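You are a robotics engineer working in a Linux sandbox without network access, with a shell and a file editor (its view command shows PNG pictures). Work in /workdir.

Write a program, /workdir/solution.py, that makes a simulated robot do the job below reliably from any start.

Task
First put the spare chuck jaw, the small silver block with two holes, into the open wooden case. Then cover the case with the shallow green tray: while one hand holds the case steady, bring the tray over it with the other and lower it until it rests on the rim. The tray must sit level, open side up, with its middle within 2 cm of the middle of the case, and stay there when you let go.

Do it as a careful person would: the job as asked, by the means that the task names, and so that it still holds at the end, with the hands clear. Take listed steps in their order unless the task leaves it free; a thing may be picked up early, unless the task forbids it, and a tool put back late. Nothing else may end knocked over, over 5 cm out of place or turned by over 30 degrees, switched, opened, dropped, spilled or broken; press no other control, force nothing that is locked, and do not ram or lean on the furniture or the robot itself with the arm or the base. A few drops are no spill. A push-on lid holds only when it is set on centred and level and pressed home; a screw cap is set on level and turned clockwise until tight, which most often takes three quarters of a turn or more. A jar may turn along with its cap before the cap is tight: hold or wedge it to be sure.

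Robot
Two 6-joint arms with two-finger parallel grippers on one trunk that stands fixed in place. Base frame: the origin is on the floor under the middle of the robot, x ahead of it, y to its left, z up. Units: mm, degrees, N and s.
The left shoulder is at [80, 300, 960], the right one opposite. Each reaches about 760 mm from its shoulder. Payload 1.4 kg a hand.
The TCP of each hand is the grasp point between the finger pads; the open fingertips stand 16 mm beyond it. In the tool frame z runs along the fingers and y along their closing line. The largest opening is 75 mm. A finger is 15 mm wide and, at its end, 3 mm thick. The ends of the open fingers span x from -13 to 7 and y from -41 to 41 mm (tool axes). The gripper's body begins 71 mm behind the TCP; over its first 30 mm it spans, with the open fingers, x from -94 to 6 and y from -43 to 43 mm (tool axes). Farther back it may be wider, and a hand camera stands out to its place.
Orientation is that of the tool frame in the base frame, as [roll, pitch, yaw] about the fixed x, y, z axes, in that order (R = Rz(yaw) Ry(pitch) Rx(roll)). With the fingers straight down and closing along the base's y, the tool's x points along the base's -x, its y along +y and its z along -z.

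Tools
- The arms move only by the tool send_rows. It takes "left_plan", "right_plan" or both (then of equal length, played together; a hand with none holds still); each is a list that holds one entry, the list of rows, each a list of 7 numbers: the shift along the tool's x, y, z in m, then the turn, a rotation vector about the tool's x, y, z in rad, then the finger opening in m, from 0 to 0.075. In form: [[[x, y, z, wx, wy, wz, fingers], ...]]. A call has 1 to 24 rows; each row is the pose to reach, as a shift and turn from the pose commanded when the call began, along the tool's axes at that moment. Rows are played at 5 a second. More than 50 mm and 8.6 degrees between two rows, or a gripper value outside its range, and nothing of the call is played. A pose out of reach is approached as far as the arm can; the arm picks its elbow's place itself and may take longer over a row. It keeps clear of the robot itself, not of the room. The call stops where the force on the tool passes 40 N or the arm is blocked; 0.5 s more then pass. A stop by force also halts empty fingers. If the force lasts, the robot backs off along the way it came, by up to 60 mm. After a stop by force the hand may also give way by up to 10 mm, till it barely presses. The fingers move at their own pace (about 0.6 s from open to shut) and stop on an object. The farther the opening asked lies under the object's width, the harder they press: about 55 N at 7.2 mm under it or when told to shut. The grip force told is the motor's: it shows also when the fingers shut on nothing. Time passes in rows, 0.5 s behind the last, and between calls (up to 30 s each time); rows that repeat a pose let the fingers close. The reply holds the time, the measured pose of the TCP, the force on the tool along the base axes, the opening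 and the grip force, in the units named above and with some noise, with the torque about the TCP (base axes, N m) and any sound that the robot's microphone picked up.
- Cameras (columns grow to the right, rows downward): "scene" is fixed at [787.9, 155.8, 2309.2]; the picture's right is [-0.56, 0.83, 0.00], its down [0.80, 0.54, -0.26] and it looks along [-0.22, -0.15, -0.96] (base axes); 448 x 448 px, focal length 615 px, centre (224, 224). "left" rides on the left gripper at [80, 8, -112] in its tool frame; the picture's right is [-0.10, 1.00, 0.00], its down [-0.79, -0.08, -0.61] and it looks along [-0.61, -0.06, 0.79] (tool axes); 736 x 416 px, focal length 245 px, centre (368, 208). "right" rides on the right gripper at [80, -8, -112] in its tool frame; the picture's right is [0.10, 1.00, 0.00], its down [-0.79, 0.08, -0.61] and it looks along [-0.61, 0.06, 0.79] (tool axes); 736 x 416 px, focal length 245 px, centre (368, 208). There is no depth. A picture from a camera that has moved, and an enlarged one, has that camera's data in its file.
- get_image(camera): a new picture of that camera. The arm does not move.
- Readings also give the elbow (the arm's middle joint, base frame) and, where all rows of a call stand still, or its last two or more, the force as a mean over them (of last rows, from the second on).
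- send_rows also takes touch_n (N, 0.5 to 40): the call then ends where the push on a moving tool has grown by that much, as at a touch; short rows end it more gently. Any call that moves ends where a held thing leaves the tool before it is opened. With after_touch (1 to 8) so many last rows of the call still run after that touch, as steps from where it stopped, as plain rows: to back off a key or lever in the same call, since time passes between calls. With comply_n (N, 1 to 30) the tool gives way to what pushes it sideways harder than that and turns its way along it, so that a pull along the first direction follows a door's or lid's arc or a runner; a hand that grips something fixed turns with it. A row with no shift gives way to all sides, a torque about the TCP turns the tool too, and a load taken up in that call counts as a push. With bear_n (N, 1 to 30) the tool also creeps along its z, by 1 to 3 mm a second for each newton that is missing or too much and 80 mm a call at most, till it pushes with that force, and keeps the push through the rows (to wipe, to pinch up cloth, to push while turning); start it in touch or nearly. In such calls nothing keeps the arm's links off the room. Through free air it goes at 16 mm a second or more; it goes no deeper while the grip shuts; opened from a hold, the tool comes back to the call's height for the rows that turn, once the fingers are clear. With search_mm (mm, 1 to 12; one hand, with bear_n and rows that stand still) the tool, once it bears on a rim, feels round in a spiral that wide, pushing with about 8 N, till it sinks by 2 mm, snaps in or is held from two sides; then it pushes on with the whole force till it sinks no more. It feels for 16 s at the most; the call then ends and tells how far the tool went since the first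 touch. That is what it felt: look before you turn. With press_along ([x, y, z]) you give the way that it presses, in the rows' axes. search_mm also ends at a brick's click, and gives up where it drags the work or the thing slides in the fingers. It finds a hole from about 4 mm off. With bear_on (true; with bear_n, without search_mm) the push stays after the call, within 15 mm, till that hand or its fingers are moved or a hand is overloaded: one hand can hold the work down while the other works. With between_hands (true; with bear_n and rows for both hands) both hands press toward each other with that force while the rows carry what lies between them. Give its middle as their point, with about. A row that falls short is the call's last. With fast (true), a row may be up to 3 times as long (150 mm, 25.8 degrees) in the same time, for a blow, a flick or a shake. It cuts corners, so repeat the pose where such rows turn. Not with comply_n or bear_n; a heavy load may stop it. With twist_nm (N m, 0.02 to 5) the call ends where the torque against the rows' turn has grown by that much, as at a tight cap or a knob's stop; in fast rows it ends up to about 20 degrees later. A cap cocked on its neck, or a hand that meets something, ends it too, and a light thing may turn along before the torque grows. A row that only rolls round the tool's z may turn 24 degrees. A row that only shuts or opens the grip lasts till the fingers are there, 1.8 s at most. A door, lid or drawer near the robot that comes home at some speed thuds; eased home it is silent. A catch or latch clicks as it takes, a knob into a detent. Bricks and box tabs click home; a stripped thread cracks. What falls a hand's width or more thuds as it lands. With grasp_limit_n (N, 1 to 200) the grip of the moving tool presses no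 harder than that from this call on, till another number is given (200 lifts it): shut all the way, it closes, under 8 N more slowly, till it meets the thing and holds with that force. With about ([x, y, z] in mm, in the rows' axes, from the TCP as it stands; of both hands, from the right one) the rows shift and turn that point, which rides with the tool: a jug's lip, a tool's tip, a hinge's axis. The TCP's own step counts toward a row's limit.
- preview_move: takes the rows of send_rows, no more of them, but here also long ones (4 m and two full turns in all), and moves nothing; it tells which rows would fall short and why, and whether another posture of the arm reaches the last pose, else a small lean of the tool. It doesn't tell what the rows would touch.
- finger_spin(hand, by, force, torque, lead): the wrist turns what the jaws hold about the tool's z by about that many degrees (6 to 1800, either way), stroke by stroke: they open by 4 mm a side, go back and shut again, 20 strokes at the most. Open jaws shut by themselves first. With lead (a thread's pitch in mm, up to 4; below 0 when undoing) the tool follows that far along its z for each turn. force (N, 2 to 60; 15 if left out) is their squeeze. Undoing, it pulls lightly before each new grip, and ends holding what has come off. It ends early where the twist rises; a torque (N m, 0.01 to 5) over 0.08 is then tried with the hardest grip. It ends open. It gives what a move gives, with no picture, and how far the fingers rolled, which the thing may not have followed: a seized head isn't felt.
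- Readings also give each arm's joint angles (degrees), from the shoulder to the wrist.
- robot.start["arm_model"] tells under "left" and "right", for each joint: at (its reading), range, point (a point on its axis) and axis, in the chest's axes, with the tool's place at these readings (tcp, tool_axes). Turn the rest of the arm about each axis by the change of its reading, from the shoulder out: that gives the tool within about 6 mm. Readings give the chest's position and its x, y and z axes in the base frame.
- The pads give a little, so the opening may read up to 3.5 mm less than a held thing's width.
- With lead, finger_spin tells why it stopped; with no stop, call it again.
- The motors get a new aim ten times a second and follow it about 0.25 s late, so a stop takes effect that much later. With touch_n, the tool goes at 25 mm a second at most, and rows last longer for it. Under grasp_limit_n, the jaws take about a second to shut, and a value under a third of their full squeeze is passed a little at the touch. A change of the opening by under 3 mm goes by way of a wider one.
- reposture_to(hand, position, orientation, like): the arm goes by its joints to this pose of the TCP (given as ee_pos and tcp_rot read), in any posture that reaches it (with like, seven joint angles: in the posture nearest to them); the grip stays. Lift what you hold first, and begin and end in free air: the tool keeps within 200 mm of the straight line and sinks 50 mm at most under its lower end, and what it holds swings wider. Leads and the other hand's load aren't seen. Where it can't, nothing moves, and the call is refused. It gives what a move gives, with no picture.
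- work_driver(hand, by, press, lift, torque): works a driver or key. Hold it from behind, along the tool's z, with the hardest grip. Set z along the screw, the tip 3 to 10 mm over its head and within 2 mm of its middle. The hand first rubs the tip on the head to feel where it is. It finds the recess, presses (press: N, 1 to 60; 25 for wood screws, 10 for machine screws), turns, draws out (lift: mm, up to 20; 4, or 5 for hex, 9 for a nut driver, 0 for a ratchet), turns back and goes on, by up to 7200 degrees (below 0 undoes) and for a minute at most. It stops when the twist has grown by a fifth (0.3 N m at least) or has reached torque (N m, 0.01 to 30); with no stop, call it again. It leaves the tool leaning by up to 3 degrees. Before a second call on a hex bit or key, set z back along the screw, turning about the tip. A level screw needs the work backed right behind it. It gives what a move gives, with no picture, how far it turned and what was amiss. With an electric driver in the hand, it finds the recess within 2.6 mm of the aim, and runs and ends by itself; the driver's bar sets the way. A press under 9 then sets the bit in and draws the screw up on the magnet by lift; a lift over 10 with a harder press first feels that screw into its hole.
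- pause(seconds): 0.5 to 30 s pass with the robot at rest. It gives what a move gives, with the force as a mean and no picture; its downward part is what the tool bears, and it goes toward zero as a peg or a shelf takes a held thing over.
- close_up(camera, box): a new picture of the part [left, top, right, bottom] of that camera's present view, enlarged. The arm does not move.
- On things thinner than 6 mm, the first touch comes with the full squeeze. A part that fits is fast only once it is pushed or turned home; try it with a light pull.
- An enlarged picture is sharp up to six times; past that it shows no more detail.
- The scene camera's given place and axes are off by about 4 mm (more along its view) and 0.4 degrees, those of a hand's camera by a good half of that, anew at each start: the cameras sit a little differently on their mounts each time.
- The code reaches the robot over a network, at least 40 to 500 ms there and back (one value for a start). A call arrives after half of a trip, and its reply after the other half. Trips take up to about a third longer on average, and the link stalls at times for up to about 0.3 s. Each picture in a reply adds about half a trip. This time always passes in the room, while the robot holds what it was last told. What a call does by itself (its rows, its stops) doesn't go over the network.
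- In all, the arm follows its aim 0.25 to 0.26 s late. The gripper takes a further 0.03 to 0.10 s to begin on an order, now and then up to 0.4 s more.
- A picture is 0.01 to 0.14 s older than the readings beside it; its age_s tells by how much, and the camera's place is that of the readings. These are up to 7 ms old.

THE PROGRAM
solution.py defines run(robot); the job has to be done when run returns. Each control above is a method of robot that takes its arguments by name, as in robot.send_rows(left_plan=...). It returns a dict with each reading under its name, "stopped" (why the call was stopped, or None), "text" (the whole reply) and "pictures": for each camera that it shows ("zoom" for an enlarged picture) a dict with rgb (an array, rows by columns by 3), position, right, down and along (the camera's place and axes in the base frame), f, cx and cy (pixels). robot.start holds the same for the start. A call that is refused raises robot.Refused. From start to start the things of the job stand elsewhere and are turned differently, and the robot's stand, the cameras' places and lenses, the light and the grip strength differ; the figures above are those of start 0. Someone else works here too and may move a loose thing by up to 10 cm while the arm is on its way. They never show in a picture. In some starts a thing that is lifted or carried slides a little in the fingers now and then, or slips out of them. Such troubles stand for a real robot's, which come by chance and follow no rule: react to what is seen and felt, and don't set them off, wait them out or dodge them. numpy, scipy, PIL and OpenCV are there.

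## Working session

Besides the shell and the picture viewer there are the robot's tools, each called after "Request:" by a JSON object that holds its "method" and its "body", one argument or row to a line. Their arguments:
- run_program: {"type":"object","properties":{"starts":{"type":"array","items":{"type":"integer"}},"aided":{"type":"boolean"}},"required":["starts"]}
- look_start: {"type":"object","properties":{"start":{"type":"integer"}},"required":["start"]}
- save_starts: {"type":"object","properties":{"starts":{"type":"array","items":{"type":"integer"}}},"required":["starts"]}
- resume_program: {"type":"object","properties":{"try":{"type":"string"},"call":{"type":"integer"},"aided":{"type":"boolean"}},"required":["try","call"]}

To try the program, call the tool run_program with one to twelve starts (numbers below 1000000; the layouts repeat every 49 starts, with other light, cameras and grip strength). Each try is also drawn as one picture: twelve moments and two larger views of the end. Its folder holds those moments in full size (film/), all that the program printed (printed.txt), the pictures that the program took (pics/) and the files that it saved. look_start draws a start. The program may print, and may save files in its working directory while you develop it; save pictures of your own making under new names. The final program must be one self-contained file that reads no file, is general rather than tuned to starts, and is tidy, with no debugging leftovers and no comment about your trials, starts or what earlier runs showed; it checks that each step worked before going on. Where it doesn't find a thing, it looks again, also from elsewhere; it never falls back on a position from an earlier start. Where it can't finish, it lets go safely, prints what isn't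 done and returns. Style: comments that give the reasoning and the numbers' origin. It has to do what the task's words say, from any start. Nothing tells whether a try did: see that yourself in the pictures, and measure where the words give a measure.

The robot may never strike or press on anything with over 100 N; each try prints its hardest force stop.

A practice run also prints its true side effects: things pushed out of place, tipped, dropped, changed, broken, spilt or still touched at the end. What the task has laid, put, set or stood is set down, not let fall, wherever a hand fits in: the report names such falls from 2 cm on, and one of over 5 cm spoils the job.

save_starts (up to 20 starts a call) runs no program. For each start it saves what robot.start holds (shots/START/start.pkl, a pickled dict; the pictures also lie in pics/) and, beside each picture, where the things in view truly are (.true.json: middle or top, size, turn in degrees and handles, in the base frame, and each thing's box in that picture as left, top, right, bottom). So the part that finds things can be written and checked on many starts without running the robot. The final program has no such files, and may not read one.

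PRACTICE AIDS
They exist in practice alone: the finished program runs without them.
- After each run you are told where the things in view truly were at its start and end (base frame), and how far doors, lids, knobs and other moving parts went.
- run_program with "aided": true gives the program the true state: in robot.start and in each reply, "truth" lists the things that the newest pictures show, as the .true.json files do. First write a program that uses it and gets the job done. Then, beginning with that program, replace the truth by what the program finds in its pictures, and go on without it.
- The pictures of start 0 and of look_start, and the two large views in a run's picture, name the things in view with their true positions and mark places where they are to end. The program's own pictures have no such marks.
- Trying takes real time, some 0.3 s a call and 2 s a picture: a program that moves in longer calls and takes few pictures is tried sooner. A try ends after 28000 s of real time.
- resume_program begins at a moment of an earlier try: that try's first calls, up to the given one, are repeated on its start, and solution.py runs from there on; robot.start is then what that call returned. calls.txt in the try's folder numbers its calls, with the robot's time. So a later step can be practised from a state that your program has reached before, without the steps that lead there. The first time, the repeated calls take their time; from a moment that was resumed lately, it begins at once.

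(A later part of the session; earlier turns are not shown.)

Request:
{"method": "run_program", "body": {
  "starts": [2000,2001,2002,2003,2004,2005,2006,2007,2008,2009,2010,2011]
}}

```text
start 2000: the program ran to its end; ended at 215 s after 127 calls; force stops 0; side effects: none; picture: runs/039_start2000/film.png
truly, at the start (base frame, mm): soft chuck jaw middle [542.0, -291.0, 820.0], turned 146.0 degrees; small wooden case middle [481.0, -76.0, 849.0], turned 76.0 degrees; finished parts tray middle [451.0, 347.0, 822.0], turned -90.0 degrees; gauge slide middle [638.0, 105.0, 845.0], slid to 0.0 (shut 0.0, open 56.0); parts scale tare button middle [614.0, 555.0, 819.0], slid to -0.0 (shut 0.0, open 2.0); chip brush middle [795.0, 380.0, 808.0], turned -92.0 degrees; parts scale middle [700.0, 610.0, 809.0], turned -90.0 degrees
truly, at the end (base frame, mm): small wooden case middle [482.0, -76.0, 849.0], turned 77.0 degrees; finished parts tray middle [482.0, -75.0, 920.0], turned -150.0 degrees; lamp key middle [301.0, -709.0, 1073.0], slid to -0.0 (shut 0.0, open 3.0); coolant key middle [323.0, -709.0, 1073.0], slid to -0.0 (shut 0.0, open 3.0); door key middle [346.0, -709.0, 1073.0], slid to -0.0 (shut 0.0, open 3.0); chuck key middle [369.0, -709.0, 1073.0], slid to -0.0 (shut 0.0, open 3.0); drives on key middle [408.0, -711.0, 1065.0], slid to -0.0 (shut 0.0, open 3.0); way oil key middle [424.0, -730.0, 1176.0], slid to -0.0 (shut 0.0, open 3.0); deburrer switch middle [598.0, -190.0, 842.0], turned to -40.0 degrees (shut -40.0, open 40.0); gauge slide middle [638.0, 105.0, 845.0], slid to 0.0 (shut 0.0, open 56.0)
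truly, parts that move: gauge slide slides from 0 (shut) to 56 (open) mm: 0 at the start, 0 to 0 on the way, 0 at the end; parts scale tare button slides from 0 (shut) to 2 (open) mm: -0 at the start, -0 to -0 on the way, -0 at the end; deburrer switch turns from -40 (shut) to 40 (open) degrees: -40 at the start, -40 to -40 on the way, -40 at the end; deburring cone turns from 0 (shut) to 360 (open) degrees: 0 at the start, 0 to 0 on the way, 0 at the end; lamp key slides from 0 (shut) to 3 (open) mm: -0 at the start, -0 to -0 on the way, -0 at the end; coolant key slides from 0 (shut) to 3 (open) mm: -0 at the start, -0 to -0 on the way, -0 at the end; door key slides from 0 (shut) to 3 (open) mm: -0 at the start, -0 to -0 on the way, -0 at the end; chuck key slides from 0 (shut) to 3 (open) mm: -0 at the start, -0 to -0 on the way, -0 at the end
Setback: the right hand does not see the jaw where it was.
Done: the jaw is in the case and the tray rests on the rim, 3 mm from the middle.

start 2001: the program ran to its end; ended at 203 s after 115 calls; force stops 0; side effects: none; picture: runs/039_start2001/film.png
truly, at the start (base frame, mm): soft chuck jaw middle [568.0, -70.0, 820.0], turned 9.0 degrees; small wooden case middle [453.0, 124.0, 849.0], turned 2.0 degrees; finished parts tray middle [448.0, 526.0, 822.0], turned -90.0 degrees; deburrer switch middle [648.0, -190.0, 842.0], turned to -40.0 degrees (shut -40.0, open 40.0); gauge slide middle [688.0, 105.0, 845.0], slid to 0.0 (shut 0.0, open 56.0); deburring cone middle [740.0, -190.0, 918.0], turned to 0.0 degrees (shut 0.0, open 360.0); parts scale tare button middle [664.0, 555.0, 819.0], slid to -0.0 (shut 0.0, open 2.0)
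truly, at the end (base frame, mm): soft chuck jaw middle [458.0, 142.0, 830.0], turned -88.0 degrees; small wooden case middle [453.0, 124.0, 849.0], turned 2.0 degrees; finished parts tray middle [456.0, 123.0, 920.0], turned 126.0 degrees; feed dial middle [252.0, -703.0, 1065.0], turned to 60.0 degrees (shut -60.0, open 60.0); home key middle [305.0, -709.0, 1073.0], slid to -0.0 (shut 0.0, open 3.0); chip conveyor key middle [328.0, -709.0, 1073.0], slid to -0.0 (shut 0.0, open 3.0); lamp key middle [351.0, -709.0, 1073.0], slid to -0.0 (shut 0.0, open 3.0); coolant key middle [373.0, -709.0, 1073.0], slid to -0.0 (shut 0.0, open 3.0); door key middle [396.0, -709.0, 1073.0], slid to -0.0 (shut 0.0, open 3.0); deburrer switch middle [648.0, -190.0, 842.0], turned to -40.0 degrees (shut -40.0, open 40.0); chuck key middle [419.0, -709.0, 1073.0], slid to -0.0 (shut 0.0, open 3.0); panel key on its tie wire middle [310.0, -718.0, 1119.0], turned to 0.0 degrees (shut 0.0, open 6.0); drives on key middle [458.0, -711.0, 1065.0], slid to -0.0 (shut 0.0, open 3.0)
truly, parts that move: deburrer switch turns from -40 (shut) to 40 (open) degrees: -40 at the start, -40 to -40 on the way, -40 at the end; gauge slide slides from 0 (shut) to 56 (open) mm: 0 at the start, 0 to 0 on the way, 0 at the end; deburring cone turns from 0 (shut) to 360 (open) degrees: 0 at the start, 0 to 0 on the way, 0 at the end; parts scale tare button slides from 0 (shut) to 2 (open) mm: -0 at the start, -0 to -0 on the way, -0 at the end; press ram slides from 0 (shut) to 40 (open) mm: -0 at the start, -0 to -0 on the way, -0 at the end; feed dial turns from -60 (shut) to 60 (open) degrees: 60 at the start, 60 to 60 on the way, 60 at the end; home key slides from 0 (shut) to 3 (open) mm: -0 at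 the start, -0 to -0 on the way, -0 at the end; chip conveyor key slides from 0 (shut) to 3 (open) mm: -0 at the start, -0 to -0 on the way, -0 at the end
Done: the jaw is in the case and the tray rests on the rim, 2 mm from the middle.

start 2002: the program ran to its end; ended at 212 s after 123 calls; force stops 0; side effects: none; picture: runs/039_start2002/film.png
truly, at the start (base frame, mm): soft chuck jaw middle [563.0, -48.0, 820.0], turned -133.0 degrees; small wooden case middle [358.0, 174.0, 849.0], turned -172.0 degrees; finished parts tray middle [392.0, 479.0, 822.0], turned -90.0 degrees; deburrer switch middle [548.0, -190.0, 842.0], turned to -40.0 degrees (shut -40.0, open 40.0); deburring cone middle [640.0, -190.0, 918.0], turned to 0.0 degrees (shut 0.0, open 360.0); gauge slide middle [588.0, 105.0, 845.0], slid to 0.0 (shut 0.0, open 56.0); parts scale tare button middle [564.0, 555.0, 819.0], slid to -0.0 (shut 0.0, open 2.0); chip brush middle [745.0, 380.0, 808.0], turned -92.0 degrees; sponge middle [730.0, 160.0, 816.0]; parts scale middle [650.0, 610.0, 809.0], turned -90.0 degrees
truly, at the end (base frame, mm): small wooden case middle [359.0, 175.0, 849.0], turned -172.0 degrees; finished parts tray middle [360.0, 169.0, 920.0], turned -114.0 degrees; deburrer switch middle [548.0, -190.0, 842.0], turned to -40.0 degrees (shut -40.0, open 40.0); deburring cone middle [640.0, -190.0, 918.0], turned to 0.0 degrees (shut 0.0, open 360.0)
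truly, parts that move: deburrer switch turns from -40 (shut) to 40 (open) degrees: -40 at the start, -40 to -40 on the way, -40 at the end; deburring cone turns from 0 (shut) to 360 (open) degrees: 0 at the start, 0 to 0 on the way, 0 at the end; gauge slide slides from 0 (shut) to 56 (open) mm: 0 at the start, 0 to 0 on the way, 0 at the end; parts scale tare button slides from 0 (shut) to 2 (open) mm: -0 at the start, -0 to -0 on the way, -0 at the end
Setback: the right hand was held back on its way.
Done: the jaw is in the case and the tray rests on the rim, 5 mm from the middle.

start 2003: the program ran to its end; ended at 196 s after 138 calls; force stops 0; side effects: none; picture: runs/039_start2003/film.png
truly, at the start (base frame, mm): soft chuck jaw middle [489.0, -232.0, 820.0], turned -154.0 degrees; small wooden case middle [524.0, 50.0, 849.0], turned -160.0 degrees; finished parts tray middle [455.0, 373.0, 822.0], turned -90.0 degrees; deburrer switch middle [648.0, -190.0, 842.0], turned to -40.0 degrees (shut -40.0, open 40.0); gauge slide middle [688.0, 105.0, 845.0], slid to 0.0 (shut 0.0, open 56.0); deburring cone middle [740.0, -190.0, 918.0], turned to 0.0 degrees (shut 0.0, open 360.0); parts scale tare button middle [664.0, 555.0, 819.0], slid to -0.0 (shut 0.0, open 2.0)
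truly, at the end (base frame, mm): soft chuck jaw middle [517.0, 30.0, 830.0], turned -159.0 degrees; small wooden case middle [524.0, 50.0, 849.0], turned -160.0 degrees; finished parts tray middle [524.0, 49.0, 920.0], turned 155.0 degrees; home key middle [305.0, -709.0, 1073.0], slid to -0.0 (shut 0.0, open 3.0); chip conveyor key middle [328.0, -709.0, 1073.0], slid to -0.0 (shut 0.0, open 3.0); lamp key middle [351.0, -709.0, 1073.0], slid to -0.0 (shut 0.0, open 3.0); coolant key middle [373.0, -709.0, 1073.0], slid to -0.0 (shut 0.0, open 3.0); door key middle [396.0, -709.0, 1073.0], slid to -0.0 (shut 0.0, open 3.0); panel key on its tie wire middle [310.0, -718.0, 1119.0], turned to 0.0 degrees (shut 0.0, open 6.0); chuck key middle [419.0, -709.0, 1073.0], slid to -0.0 (shut 0.0, open 3.0); drives on key middle [458.0, -711.0, 1065.0], slid to -0.0 (shut 0.0, open 3.0); way oil key middle [474.0, -730.0, 1176.0], slid to -0.0 (shut 0.0, open 3.0)
truly, parts that move: deburrer switch turns from -40 (shut) to 40 (open) degrees: -40 at the start, -40 to -40 on the way, -40 at the end; gauge slide slides from 0 (shut) to 56 (open) mm: 0 at the start, 0 to 0 on the way, 0 at the end; deburring cone turns from 0 (shut) to 360 (open) degrees: 0 at the start, 0 to 0 on the way, 0 at the end; parts scale tare button slides from 0 (shut) to 2 (open) mm: -0 at the start, -0 to -0 on the way, -0 at the end; drives on key slides from 0 (shut) to 3 (open) mm: -0 at the start, -0 to -0 on the way, -0 at the end; home key slides from 0 (shut) to 3 (open) mm: -0 at the start, -0 to -0 on the way, -0 at the end; chip conveyor key slides from 0 (shut) to 3 (open) mm: -0 at the start, -0 to -0 on the way, -0 at the end; lamp key slides from 0 (shut) to 3 (open) mm: -0 at the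 start, -0 to -0 on the way, -0 at the end
Setback: the right hand did not feel the jaw come to rest on the case's floor.
Done: the jaw is in the case and the tray rests on the rim, 1 mm from the middle.

start 2004: the program ran to its end; ended at 172 s after 122 calls; force stops 0; side effects: none; picture: runs/039_start2004/film.png
truly, at the start (base frame, mm): soft chuck jaw middle [626.0, -266.0, 820.0], turned -30.0 degrees; small wooden case middle [493.0, -97.0, 849.0], turned 0.0 degrees; finished parts tray middle [444.0, 244.0, 822.0], turned -90.0 degrees; deburrer switch middle [648.0, -340.0, 842.0], turned to -40.0 degrees (shut -40.0, open 40.0); parts scale tare button middle [664.0, 405.0, 819.0], slid to -0.0 (shut 0.0, open 2.0); deburring cone middle [740.0, -340.0, 918.0], turned to 0.0 degrees (shut 0.0, open 360.0); gauge slide middle [688.0, -45.0, 845.0], slid to 0.0 (shut 0.0, open 56.0); parts scale middle [750.0, 460.0, 809.0], turned -90.0 degrees
truly, at the end (base frame, mm): soft chuck jaw middle [491.0, -111.0, 830.0], turned 76.0 degrees; small wooden case middle [493.0, -96.0, 849.0], turned 0.0 degrees; finished parts tray middle [496.0, -96.0, 920.0], turned -34.0 degrees; deburrer switch middle [648.0, -340.0, 842.0], turned to -40.0 degrees (shut -40.0, open 40.0)
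truly, parts that move: deburrer switch turns from -40 (shut) to 40 (open) degrees: -40 at the start, -40 to -40 on the way, -40 at the end; parts scale tare button slides from 0 (shut) to 2 (open) mm: -0 at the start, -0 to -0 on the way, -0 at the end; deburring cone turns from 0 (shut) to 360 (open) degrees: 0 at the start, 0 to 0 on the way, 0 at the end; gauge slide slides from 0 (shut) to 56 (open) mm: 0 at the start, 0 to 0 on the way, 0 at the end
Setback: the right hand does not see the jaw where it was.
Done: the jaw is in the case and the tray rests on the rim, 3 mm from the middle.

start 2005: the program ran to its end; ended at 238 s after 124 calls; force stops 0; side effects: none; picture: runs/039_start2005/film.png
truly, at the start (base frame, mm): soft chuck jaw middle [536.0, -142.0, 820.0], turned 112.0 degrees; small wooden case middle [445.0, 78.0, 849.0], turned -89.0 degrees; finished parts tray middle [422.0, 513.0, 822.0], turned -90.0 degrees; deburrer switch middle [598.0, -190.0, 842.0], turned to -40.0 degrees (shut -40.0, open 40.0); gauge slide middle [638.0, 105.0, 845.0], slid to 0.0 (shut 0.0, open 56.0); deburring cone middle [690.0, -190.0, 918.0], turned to 0.0 degrees (shut 0.0, open 360.0); parts scale tare button middle [614.0, 555.0, 819.0], slid to -0.0 (shut 0.0, open 2.0); sponge middle [780.0, 173.0, 816.0]; chip brush middle [795.0, 380.0, 808.0], turned -92.0 degrees; parts scale middle [700.0, 610.0, 809.0], turned -90.0 degrees
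truly, at the end (base frame, mm): small wooden case middle [445.0, 78.0, 849.0], turned -89.0 degrees; finished parts tray middle [445.0, 79.0, 920.0], turned 147.0 degrees; lamp key middle [301.0, -709.0, 1073.0], slid to -0.0 (shut 0.0, open 3.0); coolant key middle [323.0, -709.0, 1073.0], slid to -0.0 (shut 0.0, open 3.0); door key middle [346.0, -709.0, 1073.0], slid to -0.0 (shut 0.0, open 3.0); chuck key middle [369.0, -709.0, 1073.0], slid to -0.0 (shut 0.0, open 3.0); drives on key middle [408.0, -711.0, 1065.0], slid to -0.0 (shut 0.0, open 3.0); way oil key middle [424.0, -730.0, 1176.0], slid to -0.0 (shut 0.0, open 3.0); deburrer switch middle [598.0, -190.0, 842.0], turned to -40.0 degrees (shut -40.0, open 40.0); parts scale tare button middle [614.0, 555.0, 819.0], slid to -0.0 (shut 0.0, open 2.0)
truly, parts that move: deburrer switch turns from -40 (shut) to 40 (open) degrees: -40 at the start, -40 to -40 on the way, -40 at the end; gauge slide slides from 0 (shut) to 56 (open) mm: 0 at the start, 0 to 0 on the way, 0 at the end; deburring cone turns from 0 (shut) to 360 (open) degrees: 0 at the start, 0 to 0 on the way, 0 at the end; parts scale tare button slides from 0 (shut) to 2 (open) mm: -0 at the start, -0 to -0 on the way, -0 at the end; coolant key slides from 0 (shut) to 3 (open) mm: -0 at the start, -0 to -0 on the way, -0 at the end; feed dial turns from -60 (shut) to 60 (open) degrees: 60 at the start, 60 to 60 on the way, 60 at the end; door key slides from 0 (shut) to 3 (open) mm: -0 at the start, -0 to -0 on the way, -0 at the end; chuck key slides from 0 (shut) to 3 (open) mm: -0 at the start, -0 to -0 on the way, -0 at the end
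Setback: the right hand does not see the jaw where it was.
Done: the jaw is in the case and the tray rests on the rim, 1 mm from the middle.

start 2006: the program ran to its end; ended at 197 s after 110 calls; force stops 0; side effects: none; picture: runs/039_start2006/film.png
truly, at the start (base frame, mm): soft chuck jaw middle [474.0, -278.0, 820.0], turned 172.0 degrees; small wooden case middle [497.0, -21.0, 849.0], turned 12.0 degrees; finished parts tray middle [491.0, 399.0, 822.0], turned -90.0 degrees; gauge slide middle [638.0, 155.0, 845.0], slid to 0.0 (shut 0.0, open 56.0); parts scale tare button middle [614.0, 605.0, 819.0], slid to -0.0 (shut 0.0, open 2.0); chip brush middle [795.0, 430.0, 808.0], turned -92.0 degrees
truly, at the end (base frame, mm): soft chuck jaw middle [487.0, -40.0, 830.0], turned -168.0 degrees; small wooden case middle [497.0, -21.0, 849.0], turned 12.0 degrees; finished parts tray middle [498.0, -22.0, 920.0], turned 150.0 degrees; lamp key middle [301.0, -659.0, 1073.0], slid to -0.0 (shut 0.0, open 3.0); chip conveyor key middle [278.0, -659.0, 1073.0], slid to -0.0 (shut 0.0, open 3.0); coolant key middle [323.0, -659.0, 1073.0], slid to -0.0 (shut 0.0, open 3.0); door key middle [346.0, -659.0, 1073.0], slid to -0.0 (shut 0.0, open 3.0); chuck key middle [369.0, -659.0, 1073.0], slid to -0.0 (shut 0.0, open 3.0); drives on key middle [408.0, -661.0, 1065.0], slid to -0.0 (shut 0.0, open 3.0); way oil key middle [424.0, -680.0, 1176.0], slid to -0.0 (shut 0.0, open 3.0); deburrer switch middle [598.0, -140.0, 842.0], turned to -40.0 degrees (shut -40.0, open 40.0)
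truly, parts that move: gauge slide slides from 0 (shut) to 56 (open) mm: 0 at the start, 0 to 0 on the way, 0 at the end; parts scale tare button slides from 0 (shut) to 2 (open) mm: -0 at the start, -0 to -0 on the way, -0 at the end; deburrer switch turns from -40 (shut) to 40 (open) degrees: -40 at the start, -40 to -40 on the way, -40 at the end; deburring cone turns from 0 (shut) to 360 (open) degrees: 0 at the start, 0 to 0 on the way, 0 at the end; door key slides from 0 (shut) to 3 (open) mm: -0 at the start, -0 to -0 on the way, -0 at the end; chuck key slides from 0 (shut) to 3 (open) mm: -0 at the start, -0 to -0 on the way, -0 at the end; drives on key slides from 0 (shut) to 3 (open) mm: -0 at the start, -0 to -0 on the way, -0 at the end; way oil key slides from 0 (shut) to 3 (open) mm: -0 at the start, -0 to -0 on the way, -0 at the end
Done: the jaw is in the case and the tray rests on the rim, 1 mm from the middle.

start 2007: the program ran to its end; ended at 293 s after 165 calls; force stops 0; side effects: none; picture: runs/039_start2007/film.png
truly, at the start (base frame, mm): soft chuck jaw middle [564.0, -142.0, 820.0], turned 65.0 degrees; small wooden case middle [540.0, 149.0, 849.0], turned -180.0 degrees; finished parts tray middle [430.0, 455.0, 822.0], turned -90.0 degrees; deburrer switch middle [648.0, -190.0, 842.0], turned to -40.0 degrees (shut -40.0, open 40.0); gauge slide middle [688.0, 105.0, 845.0], slid to 0.0 (shut 0.0, open 56.0); deburring cone middle [740.0, -190.0, 918.0], turned to 0.0 degrees (shut 0.0, open 360.0); parts scale tare button middle [664.0, 555.0, 819.0], slid to -0.0 (shut 0.0, open 2.0)
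truly, at the end (base frame, mm): soft chuck jaw middle [529.0, 146.0, 830.0], turned -16.0 degrees; small wooden case middle [540.0, 149.0, 849.0], turned -180.0 degrees; finished parts tray middle [545.0, 149.0, 920.0], turned 144.0 degrees; deburrer switch middle [648.0, -190.0, 842.0], turned to -40.0 degrees (shut -40.0, open 40.0); drives on key middle [458.0, -711.0, 1065.0], slid to -0.0 (shut 0.0, open 3.0)
truly, parts that move: deburrer switch turns from -40 (shut) to 40 (open) degrees: -40 at the start, -40 to -40 on the way, -40 at the end; gauge slide slides from 0 (shut) to 56 (open) mm: 0 at the start, 0 to 0 on the way, 0 at the end; deburring cone turns from 0 (shut) to 360 (open) degrees: 0 at the start, 0 to 0 on the way, 0 at the end; parts scale tare button slides from 0 (shut) to 2 (open) mm: -0 at the start, -0 to -0 on the way, -0 at the end; home key slides from 0 (shut) to 3 (open) mm: -0 at the start, -0 to -0 on the way, -0 at the end; chip conveyor key slides from 0 (shut) to 3 (open) mm: -0 at the start, -0 to -0 on the way, -0 at the end; lamp key slides from 0 (shut) to 3 (open) mm: -0 at the start, -0 to -0 on the way, -0 at the end; coolant key slides from 0 (shut) to 3 (open) mm: -0 at the start, -0 to -0 on the way, -0 at the end
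Setback: the left hand does not see the jaw where it was.
Done: the jaw is in the case and the tray rests on the rim, 4 mm from the middle.

start 2008: the program ran to its end; ended at 159 s after 113 calls; force stops 0; side effects: none; picture: runs/039_start2008/film.png
truly, at the start (base frame, mm): soft chuck jaw middle [462.0, -203.0, 820.0], turned -47.0 degrees; small wooden case middle [450.0, -36.0, 849.0], turned 9.0 degrees; finished parts tray middle [523.0, 298.0, 822.0], turned -90.0 degrees; deburrer switch middle [648.0, -240.0, 842.0], turned to -40.0 degrees (shut -40.0, open 40.0); parts scale tare button middle [664.0, 505.0, 819.0], slid to -0.0 (shut 0.0, open 2.0); deburring cone middle [740.0, -240.0, 918.0], turned to 0.0 degrees (shut 0.0, open 360.0); gauge slide middle [688.0, 55.0, 845.0], slid to 0.0 (shut 0.0, open 56.0); parts scale middle [750.0, 560.0, 809.0], turned -90.0 degrees
truly, at the end (base frame, mm): soft chuck jaw middle [432.0, -41.0, 830.0], turned -6.0 degrees; small wooden case middle [450.0, -37.0, 849.0], turned 9.0 degrees; finished parts tray middle [450.0, -34.0, 920.0], turned 157.0 degrees; chip conveyor key middle [328.0, -759.0, 1073.0], slid to -0.0 (shut 0.0, open 3.0); lamp key middle [351.0, -759.0, 1073.0], slid to -0.0 (shut 0.0, open 3.0); coolant key middle [373.0, -759.0, 1073.0], slid to -0.0 (shut 0.0, open 3.0); door key middle [396.0, -759.0, 1073.0], slid to -0.0 (shut 0.0, open 3.0); chuck key middle [419.0, -759.0, 1073.0], slid to -0.0 (shut 0.0, open 3.0); drives on key middle [458.0, -761.0, 1065.0], slid to -0.0 (shut 0.0, open 3.0); deburrer switch middle [648.0, -240.0, 842.0], turned to -40.0 degrees (shut -40.0, open 40.0)
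truly, parts that move: deburrer switch turns from -40 (shut) to 40 (open) degrees: -40 at the start, -40 to -40 on the way, -40 at the end; parts scale tare button slides from 0 (shut) to 2 (open) mm: -0 at the start, -0 to -0 on the way, -0 at the end; deburring cone turns from 0 (shut) to 360 (open) degrees: 0 at the start, 0 to 0 on the way, 0 at the end; gauge slide slides from 0 (shut) to 56 (open) mm: 0 at the start, 0 to 0 on the way, 0 at the end; coolant key slides from 0 (shut) to 3 (open) mm: -0 at the start, -0 to -0 on the way, -0 at the end; door key slides from 0 (shut) to 3 (open) mm: -0 at the start, -0 to -0 on the way, -0 at the end; chuck key slides from 0 (shut) to 3 (open) mm: -0 at the start, -0 to -0 on the way, -0 at the end; drives on key slides from 0 (shut) to 3 (open) mm: -0 at the start, -0 to -0 on the way, -0 at the end
Done: the jaw is in the case and the tray rests on the rim, 2 mm from the middle.

start 2009: the program ran to its end; ended at 184 s after 123 calls; force stops 0; side effects: none; picture: runs/039_start2009/film.png
truly, at the start (base frame, mm): soft chuck jaw middle [581.0, -379.0, 820.0], turned 132.0 degrees; small wooden case middle [471.0, -83.0, 849.0], turned -67.0 degrees; finished parts tray middle [478.0, 282.0, 822.0], turned -90.0 degrees; parts scale tare button middle [664.0, 405.0, 819.0], slid to -0.0 (shut 0.0, open 2.0); parts scale middle [750.0, 460.0, 809.0], turned -90.0 degrees; deburrer switch middle [648.0, -340.0, 842.0], turned to -40.0 degrees (shut -40.0, open 40.0)
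truly, at the end (base frame, mm): small wooden case middle [471.0, -84.0, 849.0], turned -67.0 degrees; finished parts tray middle [473.0, -81.0, 920.0], turned 175.0 degrees; feed dial middle [252.0, -852.0, 1065.0], turned to 60.0 degrees (shut -60.0, open 60.0); mode switch middle [197.0, -854.0, 1065.0], turned to 40.0 degrees (shut -40.0, open 40.0); home key middle [305.0, -859.0, 1073.0], slid to -0.0 (shut 0.0, open 3.0); chip conveyor key middle [328.0, -859.0, 1073.0], slid to -0.0 (shut 0.0, open 3.0); lamp key middle [351.0, -859.0, 1073.0], slid to -0.0 (shut 0.0, open 3.0); panel key on its tie wire middle [310.0, -868.0, 1119.0], turned to 0.0 degrees (shut 0.0, open 6.0); coolant key middle [373.0, -859.0, 1073.0], slid to -0.0 (shut 0.0, open 3.0); reset key middle [240.0, -877.0, 1166.0], slid to -0.0 (shut 0.0, open 3.0); cycle stop key middle [206.0, -877.0, 1166.0], slid to -0.0 (shut 0.0, open 3.0); spindle jog key middle [272.0, -877.0, 1166.0], slid to -0.0 (shut 0.0, open 3.0); cycle start key middle [172.0, -877.0, 1166.0], slid to -0.0 (shut 0.0, open 3.0); counter zero key middle [304.0, -877.0, 1166.0], slid to -0.0 (shut 0.0, open 3.0)
truly, parts that move: parts scale tare button slides from 0 (shut) to 2 (open) mm: -0 at the start, -0 to -0 on the way, -0 at the end; deburrer switch turns from -40 (shut) to 40 (open) degrees: -40 at the start, -40 to -40 on the way, -40 at the end; gauge slide slides from 0 (shut) to 56 (open) mm: 0 at the start, 0 to 0 on the way, 0 at the end; deburring cone turns from 0 (shut) to 360 (open) degrees: 0 at the start, 0 to 0 on the way, 0 at the end; feed dial turns from -60 (shut) to 60 (open) degrees: 60 at the start, 60 to 60 on the way, 60 at the end; mode switch turns from -40 (shut) to 40 (open)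 degrees: 40 at the start, 40 to 40 on the way, 40 at the end; home key slides from 0 (shut) to 3 (open) mm: -0 at the start, -0 to -0 on the way, -0 at the end; chip conveyor key slides from 0 (shut) to 3 (open) mm: -0 at the start, -0 to -0 on the way, -0 at the end
Setback: the right hand does not see the jaw where it was.
Done: the jaw is in the case and the tray rests on the rim, 3 mm from the middle.

start 2010: the program ran to its end; ended at 173 s after 115 calls; force stops 0; side effects: none; picture: runs/039_start2010/film.png
truly, at the start (base frame, mm): soft chuck jaw middle [530.0, -326.0, 820.0], turned 55.0 degrees; small wooden case middle [471.0, -45.0, 849.0], turned -21.0 degrees; finished parts tray middle [464.0, 275.0, 822.0], turned -90.0 degrees; parts scale tare button middle [664.0, 405.0, 819.0], slid to -0.0 (shut 0.0, open 2.0); parts scale middle [750.0, 460.0, 809.0], turned -90.0 degrees; deburrer switch middle [648.0, -340.0, 842.0], turned to -40.0 degrees (shut -40.0, open 40.0)
truly, at the end (base frame, mm): small wooden case middle [471.0, -45.0, 849.0], turned -21.0 degrees; finished parts tray middle [476.0, -43.0, 920.0], turned -144.0 degrees; feed dial middle [252.0, -852.0, 1065.0], turned to 60.0 degrees (shut -60.0, open 60.0); mode switch middle [197.0, -854.0, 1065.0], turned to 40.0 degrees (shut -40.0, open 40.0); home key middle [305.0, -859.0, 1073.0], slid to -0.0 (shut 0.0, open 3.0); chip conveyor key middle [328.0, -859.0, 1073.0], slid to -0.0 (shut 0.0, open 3.0); lamp key middle [351.0, -859.0, 1073.0], slid to -0.0 (shut 0.0, open 3.0); panel key on its tie wire middle [310.0, -868.0, 1119.0], turned to 0.0 degrees (shut 0.0, open 6.0); coolant key middle [373.0, -859.0, 1073.0], slid to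 -0.0 (shut 0.0, open 3.0); reset key middle [240.0, -877.0, 1166.0], slid to -0.0 (shut 0.0, open 3.0); cycle stop key middle [206.0, -877.0, 1166.0], slid to -0.0 (shut 0.0, open 3.0); spindle jog key middle [272.0, -877.0, 1166.0], slid to -0.0 (shut 0.0, open 3.0); cycle start key middle [172.0, -877.0, 1166.0], slid to -0.0 (shut 0.0, open 3.0); counter zero key middle [304.0, -877.0, 1166.0], slid to -0.0 (shut 0.0, open 3.0); parts scale tare button middle [664.0, 405.0, 819.0], slid to -0.0 (shut 0.0, open 2.0)
truly, parts that move: parts scale tare button slides from 0 (shut) to 2 (open) mm: -0 at the start, -0 to -0 on the way, -0 at the end; deburrer switch turns from -40 (shut) to 40 (open) degrees: -40 at the start, -40 to -40 on the way, -40 at the end; gauge slide slides from 0 (shut) to 56 (open) mm: 0 at the start, 0 to 0 on the way, 0 at the end; deburring cone turns from 0 (shut) to 360 (open) degrees: 0 at the start, 0 to 0 on the way, 0 at the end; feed dial turns from -60 (shut) to 60 (open) degrees: 60 at the start, 60 to 60 on the way, 60 at the end; mode switch turns from -40 (shut) to 40 (open) degrees: 40 at the start, 40 to 40 on the way, 40 at the end; home key slides from 0 (shut) to 3 (open) mm: -0 at the start, -0 to -0 on the way, -0 at the end; chip conveyor key slides from 0 (shut) to 3 (open) mm: -0 at the start, -0 to -0 on the way, -0 at the end
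Done: the jaw is in the case and the tray rests on the rim, 4 mm from the middle.

start 2011: the program ran to its end; ended at 369 s after 259 calls; force stops 0; side effects: none; picture: runs/039_start2011/film.png
truly, at the start (base frame, mm): soft chuck jaw middle [564.0, -333.0, 820.0], turned -174.0 degrees; small wooden case middle [538.0, -54.0, 849.0], turned -96.0 degrees; finished parts tray middle [548.0, 311.0, 822.0], turned -90.0 degrees; gauge slide middle [688.0, 105.0, 845.0], slid to 0.0 (shut 0.0, open 56.0); parts scale tare button middle [664.0, 555.0, 819.0], slid to -0.0 (shut 0.0, open 2.0)
truly, at the end (base frame, mm): small wooden case middle [537.0, -56.0, 849.0], turned -95.0 degrees; finished parts tray middle [541.0, -53.0, 920.0], turned -35.0 degrees; feed dial middle [252.0, -703.0, 1065.0], turned to 60.0 degrees (shut -60.0, open 60.0); mode switch middle [197.0, -704.0, 1065.0], turned to 40.0 degrees (shut -40.0, open 40.0); panel key on its tie wire middle [310.0, -718.0, 1119.0], turned to 0.0 degrees (shut 0.0, open 6.0); reset key middle [240.0, -727.0, 1166.0], slid to -0.0 (shut 0.0, open 3.0); cycle stop key middle [206.0, -727.0, 1166.0], slid to -0.0 (shut 0.0, open 3.0); spindle jog key middle [272.0, -727.0, 1166.0], slid to -0.0 (shut 0.0, open 3.0); cycle start key middle [172.0, -727.0, 1166.0], slid to -0.0 (shut 0.0, open 3.0); counter zero key middle [304.0, -727.0, 1166.0], slid to -0.0 (shut 0.0, open 3.0); way oil key middle [474.0, -730.0, 1176.0], slid to -0.0 (shut 0.0, open 3.0); handwheel middle [473.0, -745.0, 1240.0], turned to 0.0 degrees (shut 0.0, open 360.0)
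truly, parts that move: gauge slide slides from 0 (shut) to 56 (open) mm: 0 at the start, 0 to 0 on the way, 0 at the end; parts scale tare button slides from 0 (shut) to 2 (open) mm: -0 at the start, -0 to -0 on the way, -0 at the end; deburrer switch turns from -40 (shut) to 40 (open) degrees: -40 at the start, -40 to -40 on the way, -40 at the end; deburring cone turns from 0 (shut) to 360 (open) degrees: 0 at the start, 0 to 0 on the way, 0 at the end; press ram slides from 0 (shut) to 40 (open) mm: -0 at the start, -0 to -0 on the way, -0 at the end; home key slides from 0 (shut) to 3 (open) mm: -0 at the start, -0 to -0 on the way, -0 at the end; chip conveyor key slides from 0 (shut) to 3 (open) mm: -0 at the start, -0 to -0 on the way, -0 at the end; lamp key slides from 0 (shut) to 3 (open) mm: -0 at the start, -0 to -0 on the way, -0 at the end
Setback: the right hand does not see the jaw where it was.
Setback: the tray has slipped out of the left hand.
Setback: the tray has slipped out of the left hand.
Done: the jaw is in the case and the tray rests on the rim, 4 mm from the middle.
```

```bash
cd /workdir; ls runs/039_start2002 runs/039_start2002/film; ls runs/039_start2002/pics | tr '\n' ' '; echo; cat runs/039_start2002/printed.txt; head -50 runs/039_start2002/calls.txt | tr '\n' ';'; cat runs/039_start2002/pics/$(ls runs/039_start2002/pics | grep json | head -3 | tail -1)
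```

```text
runs/039_start2002:
calls.txt
film
film.png
pics
printed.txt
solution.py

runs/039_start2002/film:
00_0s.png
01_20s.png
02_36s.png
03_44s.png
04_62s.png
05_81s.png
06_99s.png
07_120s.png
08_136s.png
09_153s.png
10_193s.png
11_212s.png
000_left.json 000_left.png 000_right.json 000_right.png 000_scene.json 000_scene.png 006_scene.json 006_scene.png 007_zoom.json 007_zoom.png 008_zoom.json 008_zoom.png 011_scene.json 011_scene.png 012_left.json 012_left.png 015_scene.json 015_scene.png 016_right.json 016_right.png 019_scene.json 019_scene.png 021_scene.json 021_scene.png 022_right.json 022_right.png 032_right.json 032_right.png 034_right.json 034_right.png 043_scene.json 043_scene.png 044_zoom.json 044_zoom.png 048_scene.json 048_scene.png 049_right.json 049_right.png 052_right.json 052_right.png 079_scene.json 079_scene.png 080_zoom.json 080_zoom.png 082_scene.json 082_scene.png 083_left.json 083_left.png 085_scene.json 085_scene.png 086_left.json 086_left.png 088_scene.json 088_scene.png 089_right.json 089_right.png 101_scene.json 101_scene.png 102_left.json 102_left.png 111_left.json 111_left.png 113_left.json 113_left.png 117_left.json 117_left.png 118_zoom.json 118_zoom.png 126_left.json 126_left.png 127_zoom.json 127_zoom.png 144_scene.json 144_scene.png 145_zoom.json 145_zoom.png 146_zoom.json 146_zoom.png 
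Setback: the right hand was held back on its way.
Done: the jaw is in the case and the tray rests on the rim, 5 mm from the middle.
1 1.9 s send_rows;2 5.4 s send_rows;3 7.3 s send_rows;4 9.6 s send_rows;5 9.8 s get_image;6 11.8 s close_up;7 13.9 s close_up;8 20.5 s send_rows;9 20.8 s get_image;10 21.2 s get_image;11 29.1 s send_rows;12 29.3 s get_image;13 29.9 s get_image;14 35.5 s send_rows;15 35.8 s get_image;16 38.0 s send_rows;17 38.3 s get_image;18 38.8 s get_image;19 41.0 s send_rows;20 42.6 s send_rows;21 44.2 s send_rows;22 45.9 s send_rows;23 47.0 s send_rows;24 48.4 s send_rows;25 50.0 s send_rows;26 50.3 s get_image;27 53.3 s send_rows;28 53.6 s get_image;29 56.0 s send_rows;30 59.5 s send_rows;31 61.7 s send_rows;32 65.7 s send_rows;33 71.4 s send_rows;34 71.7 s get_image;35 73.0 s close_up;36 79.0 s send_rows;37 80.5 s send_rows;38 80.8 s get_image;39 81.3 s get_image;40 82.8 s send_rows;41 84.0 s send_rows;42 84.3 s get_image;43 86.4 s send_rows;44 88.0 s send_rows;45 89.6 s send_rows;46 91.2 s send_rows;47 92.8 s send_rows;48 94.4 s send_rows;49 96.0 s send_rows;50 97.6 s send_rows;{"position": [227.1, 479.3, 1929.1], "right": [-0.9328, -0.3604, 0.0], "down": [-0.3443, 0.891, -0.2959], "along": [0.1066, -0.276, -0.9552], "f": 478.3, "cx": 224.0, "cy": 224.0, "age_s": 0.105}
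```

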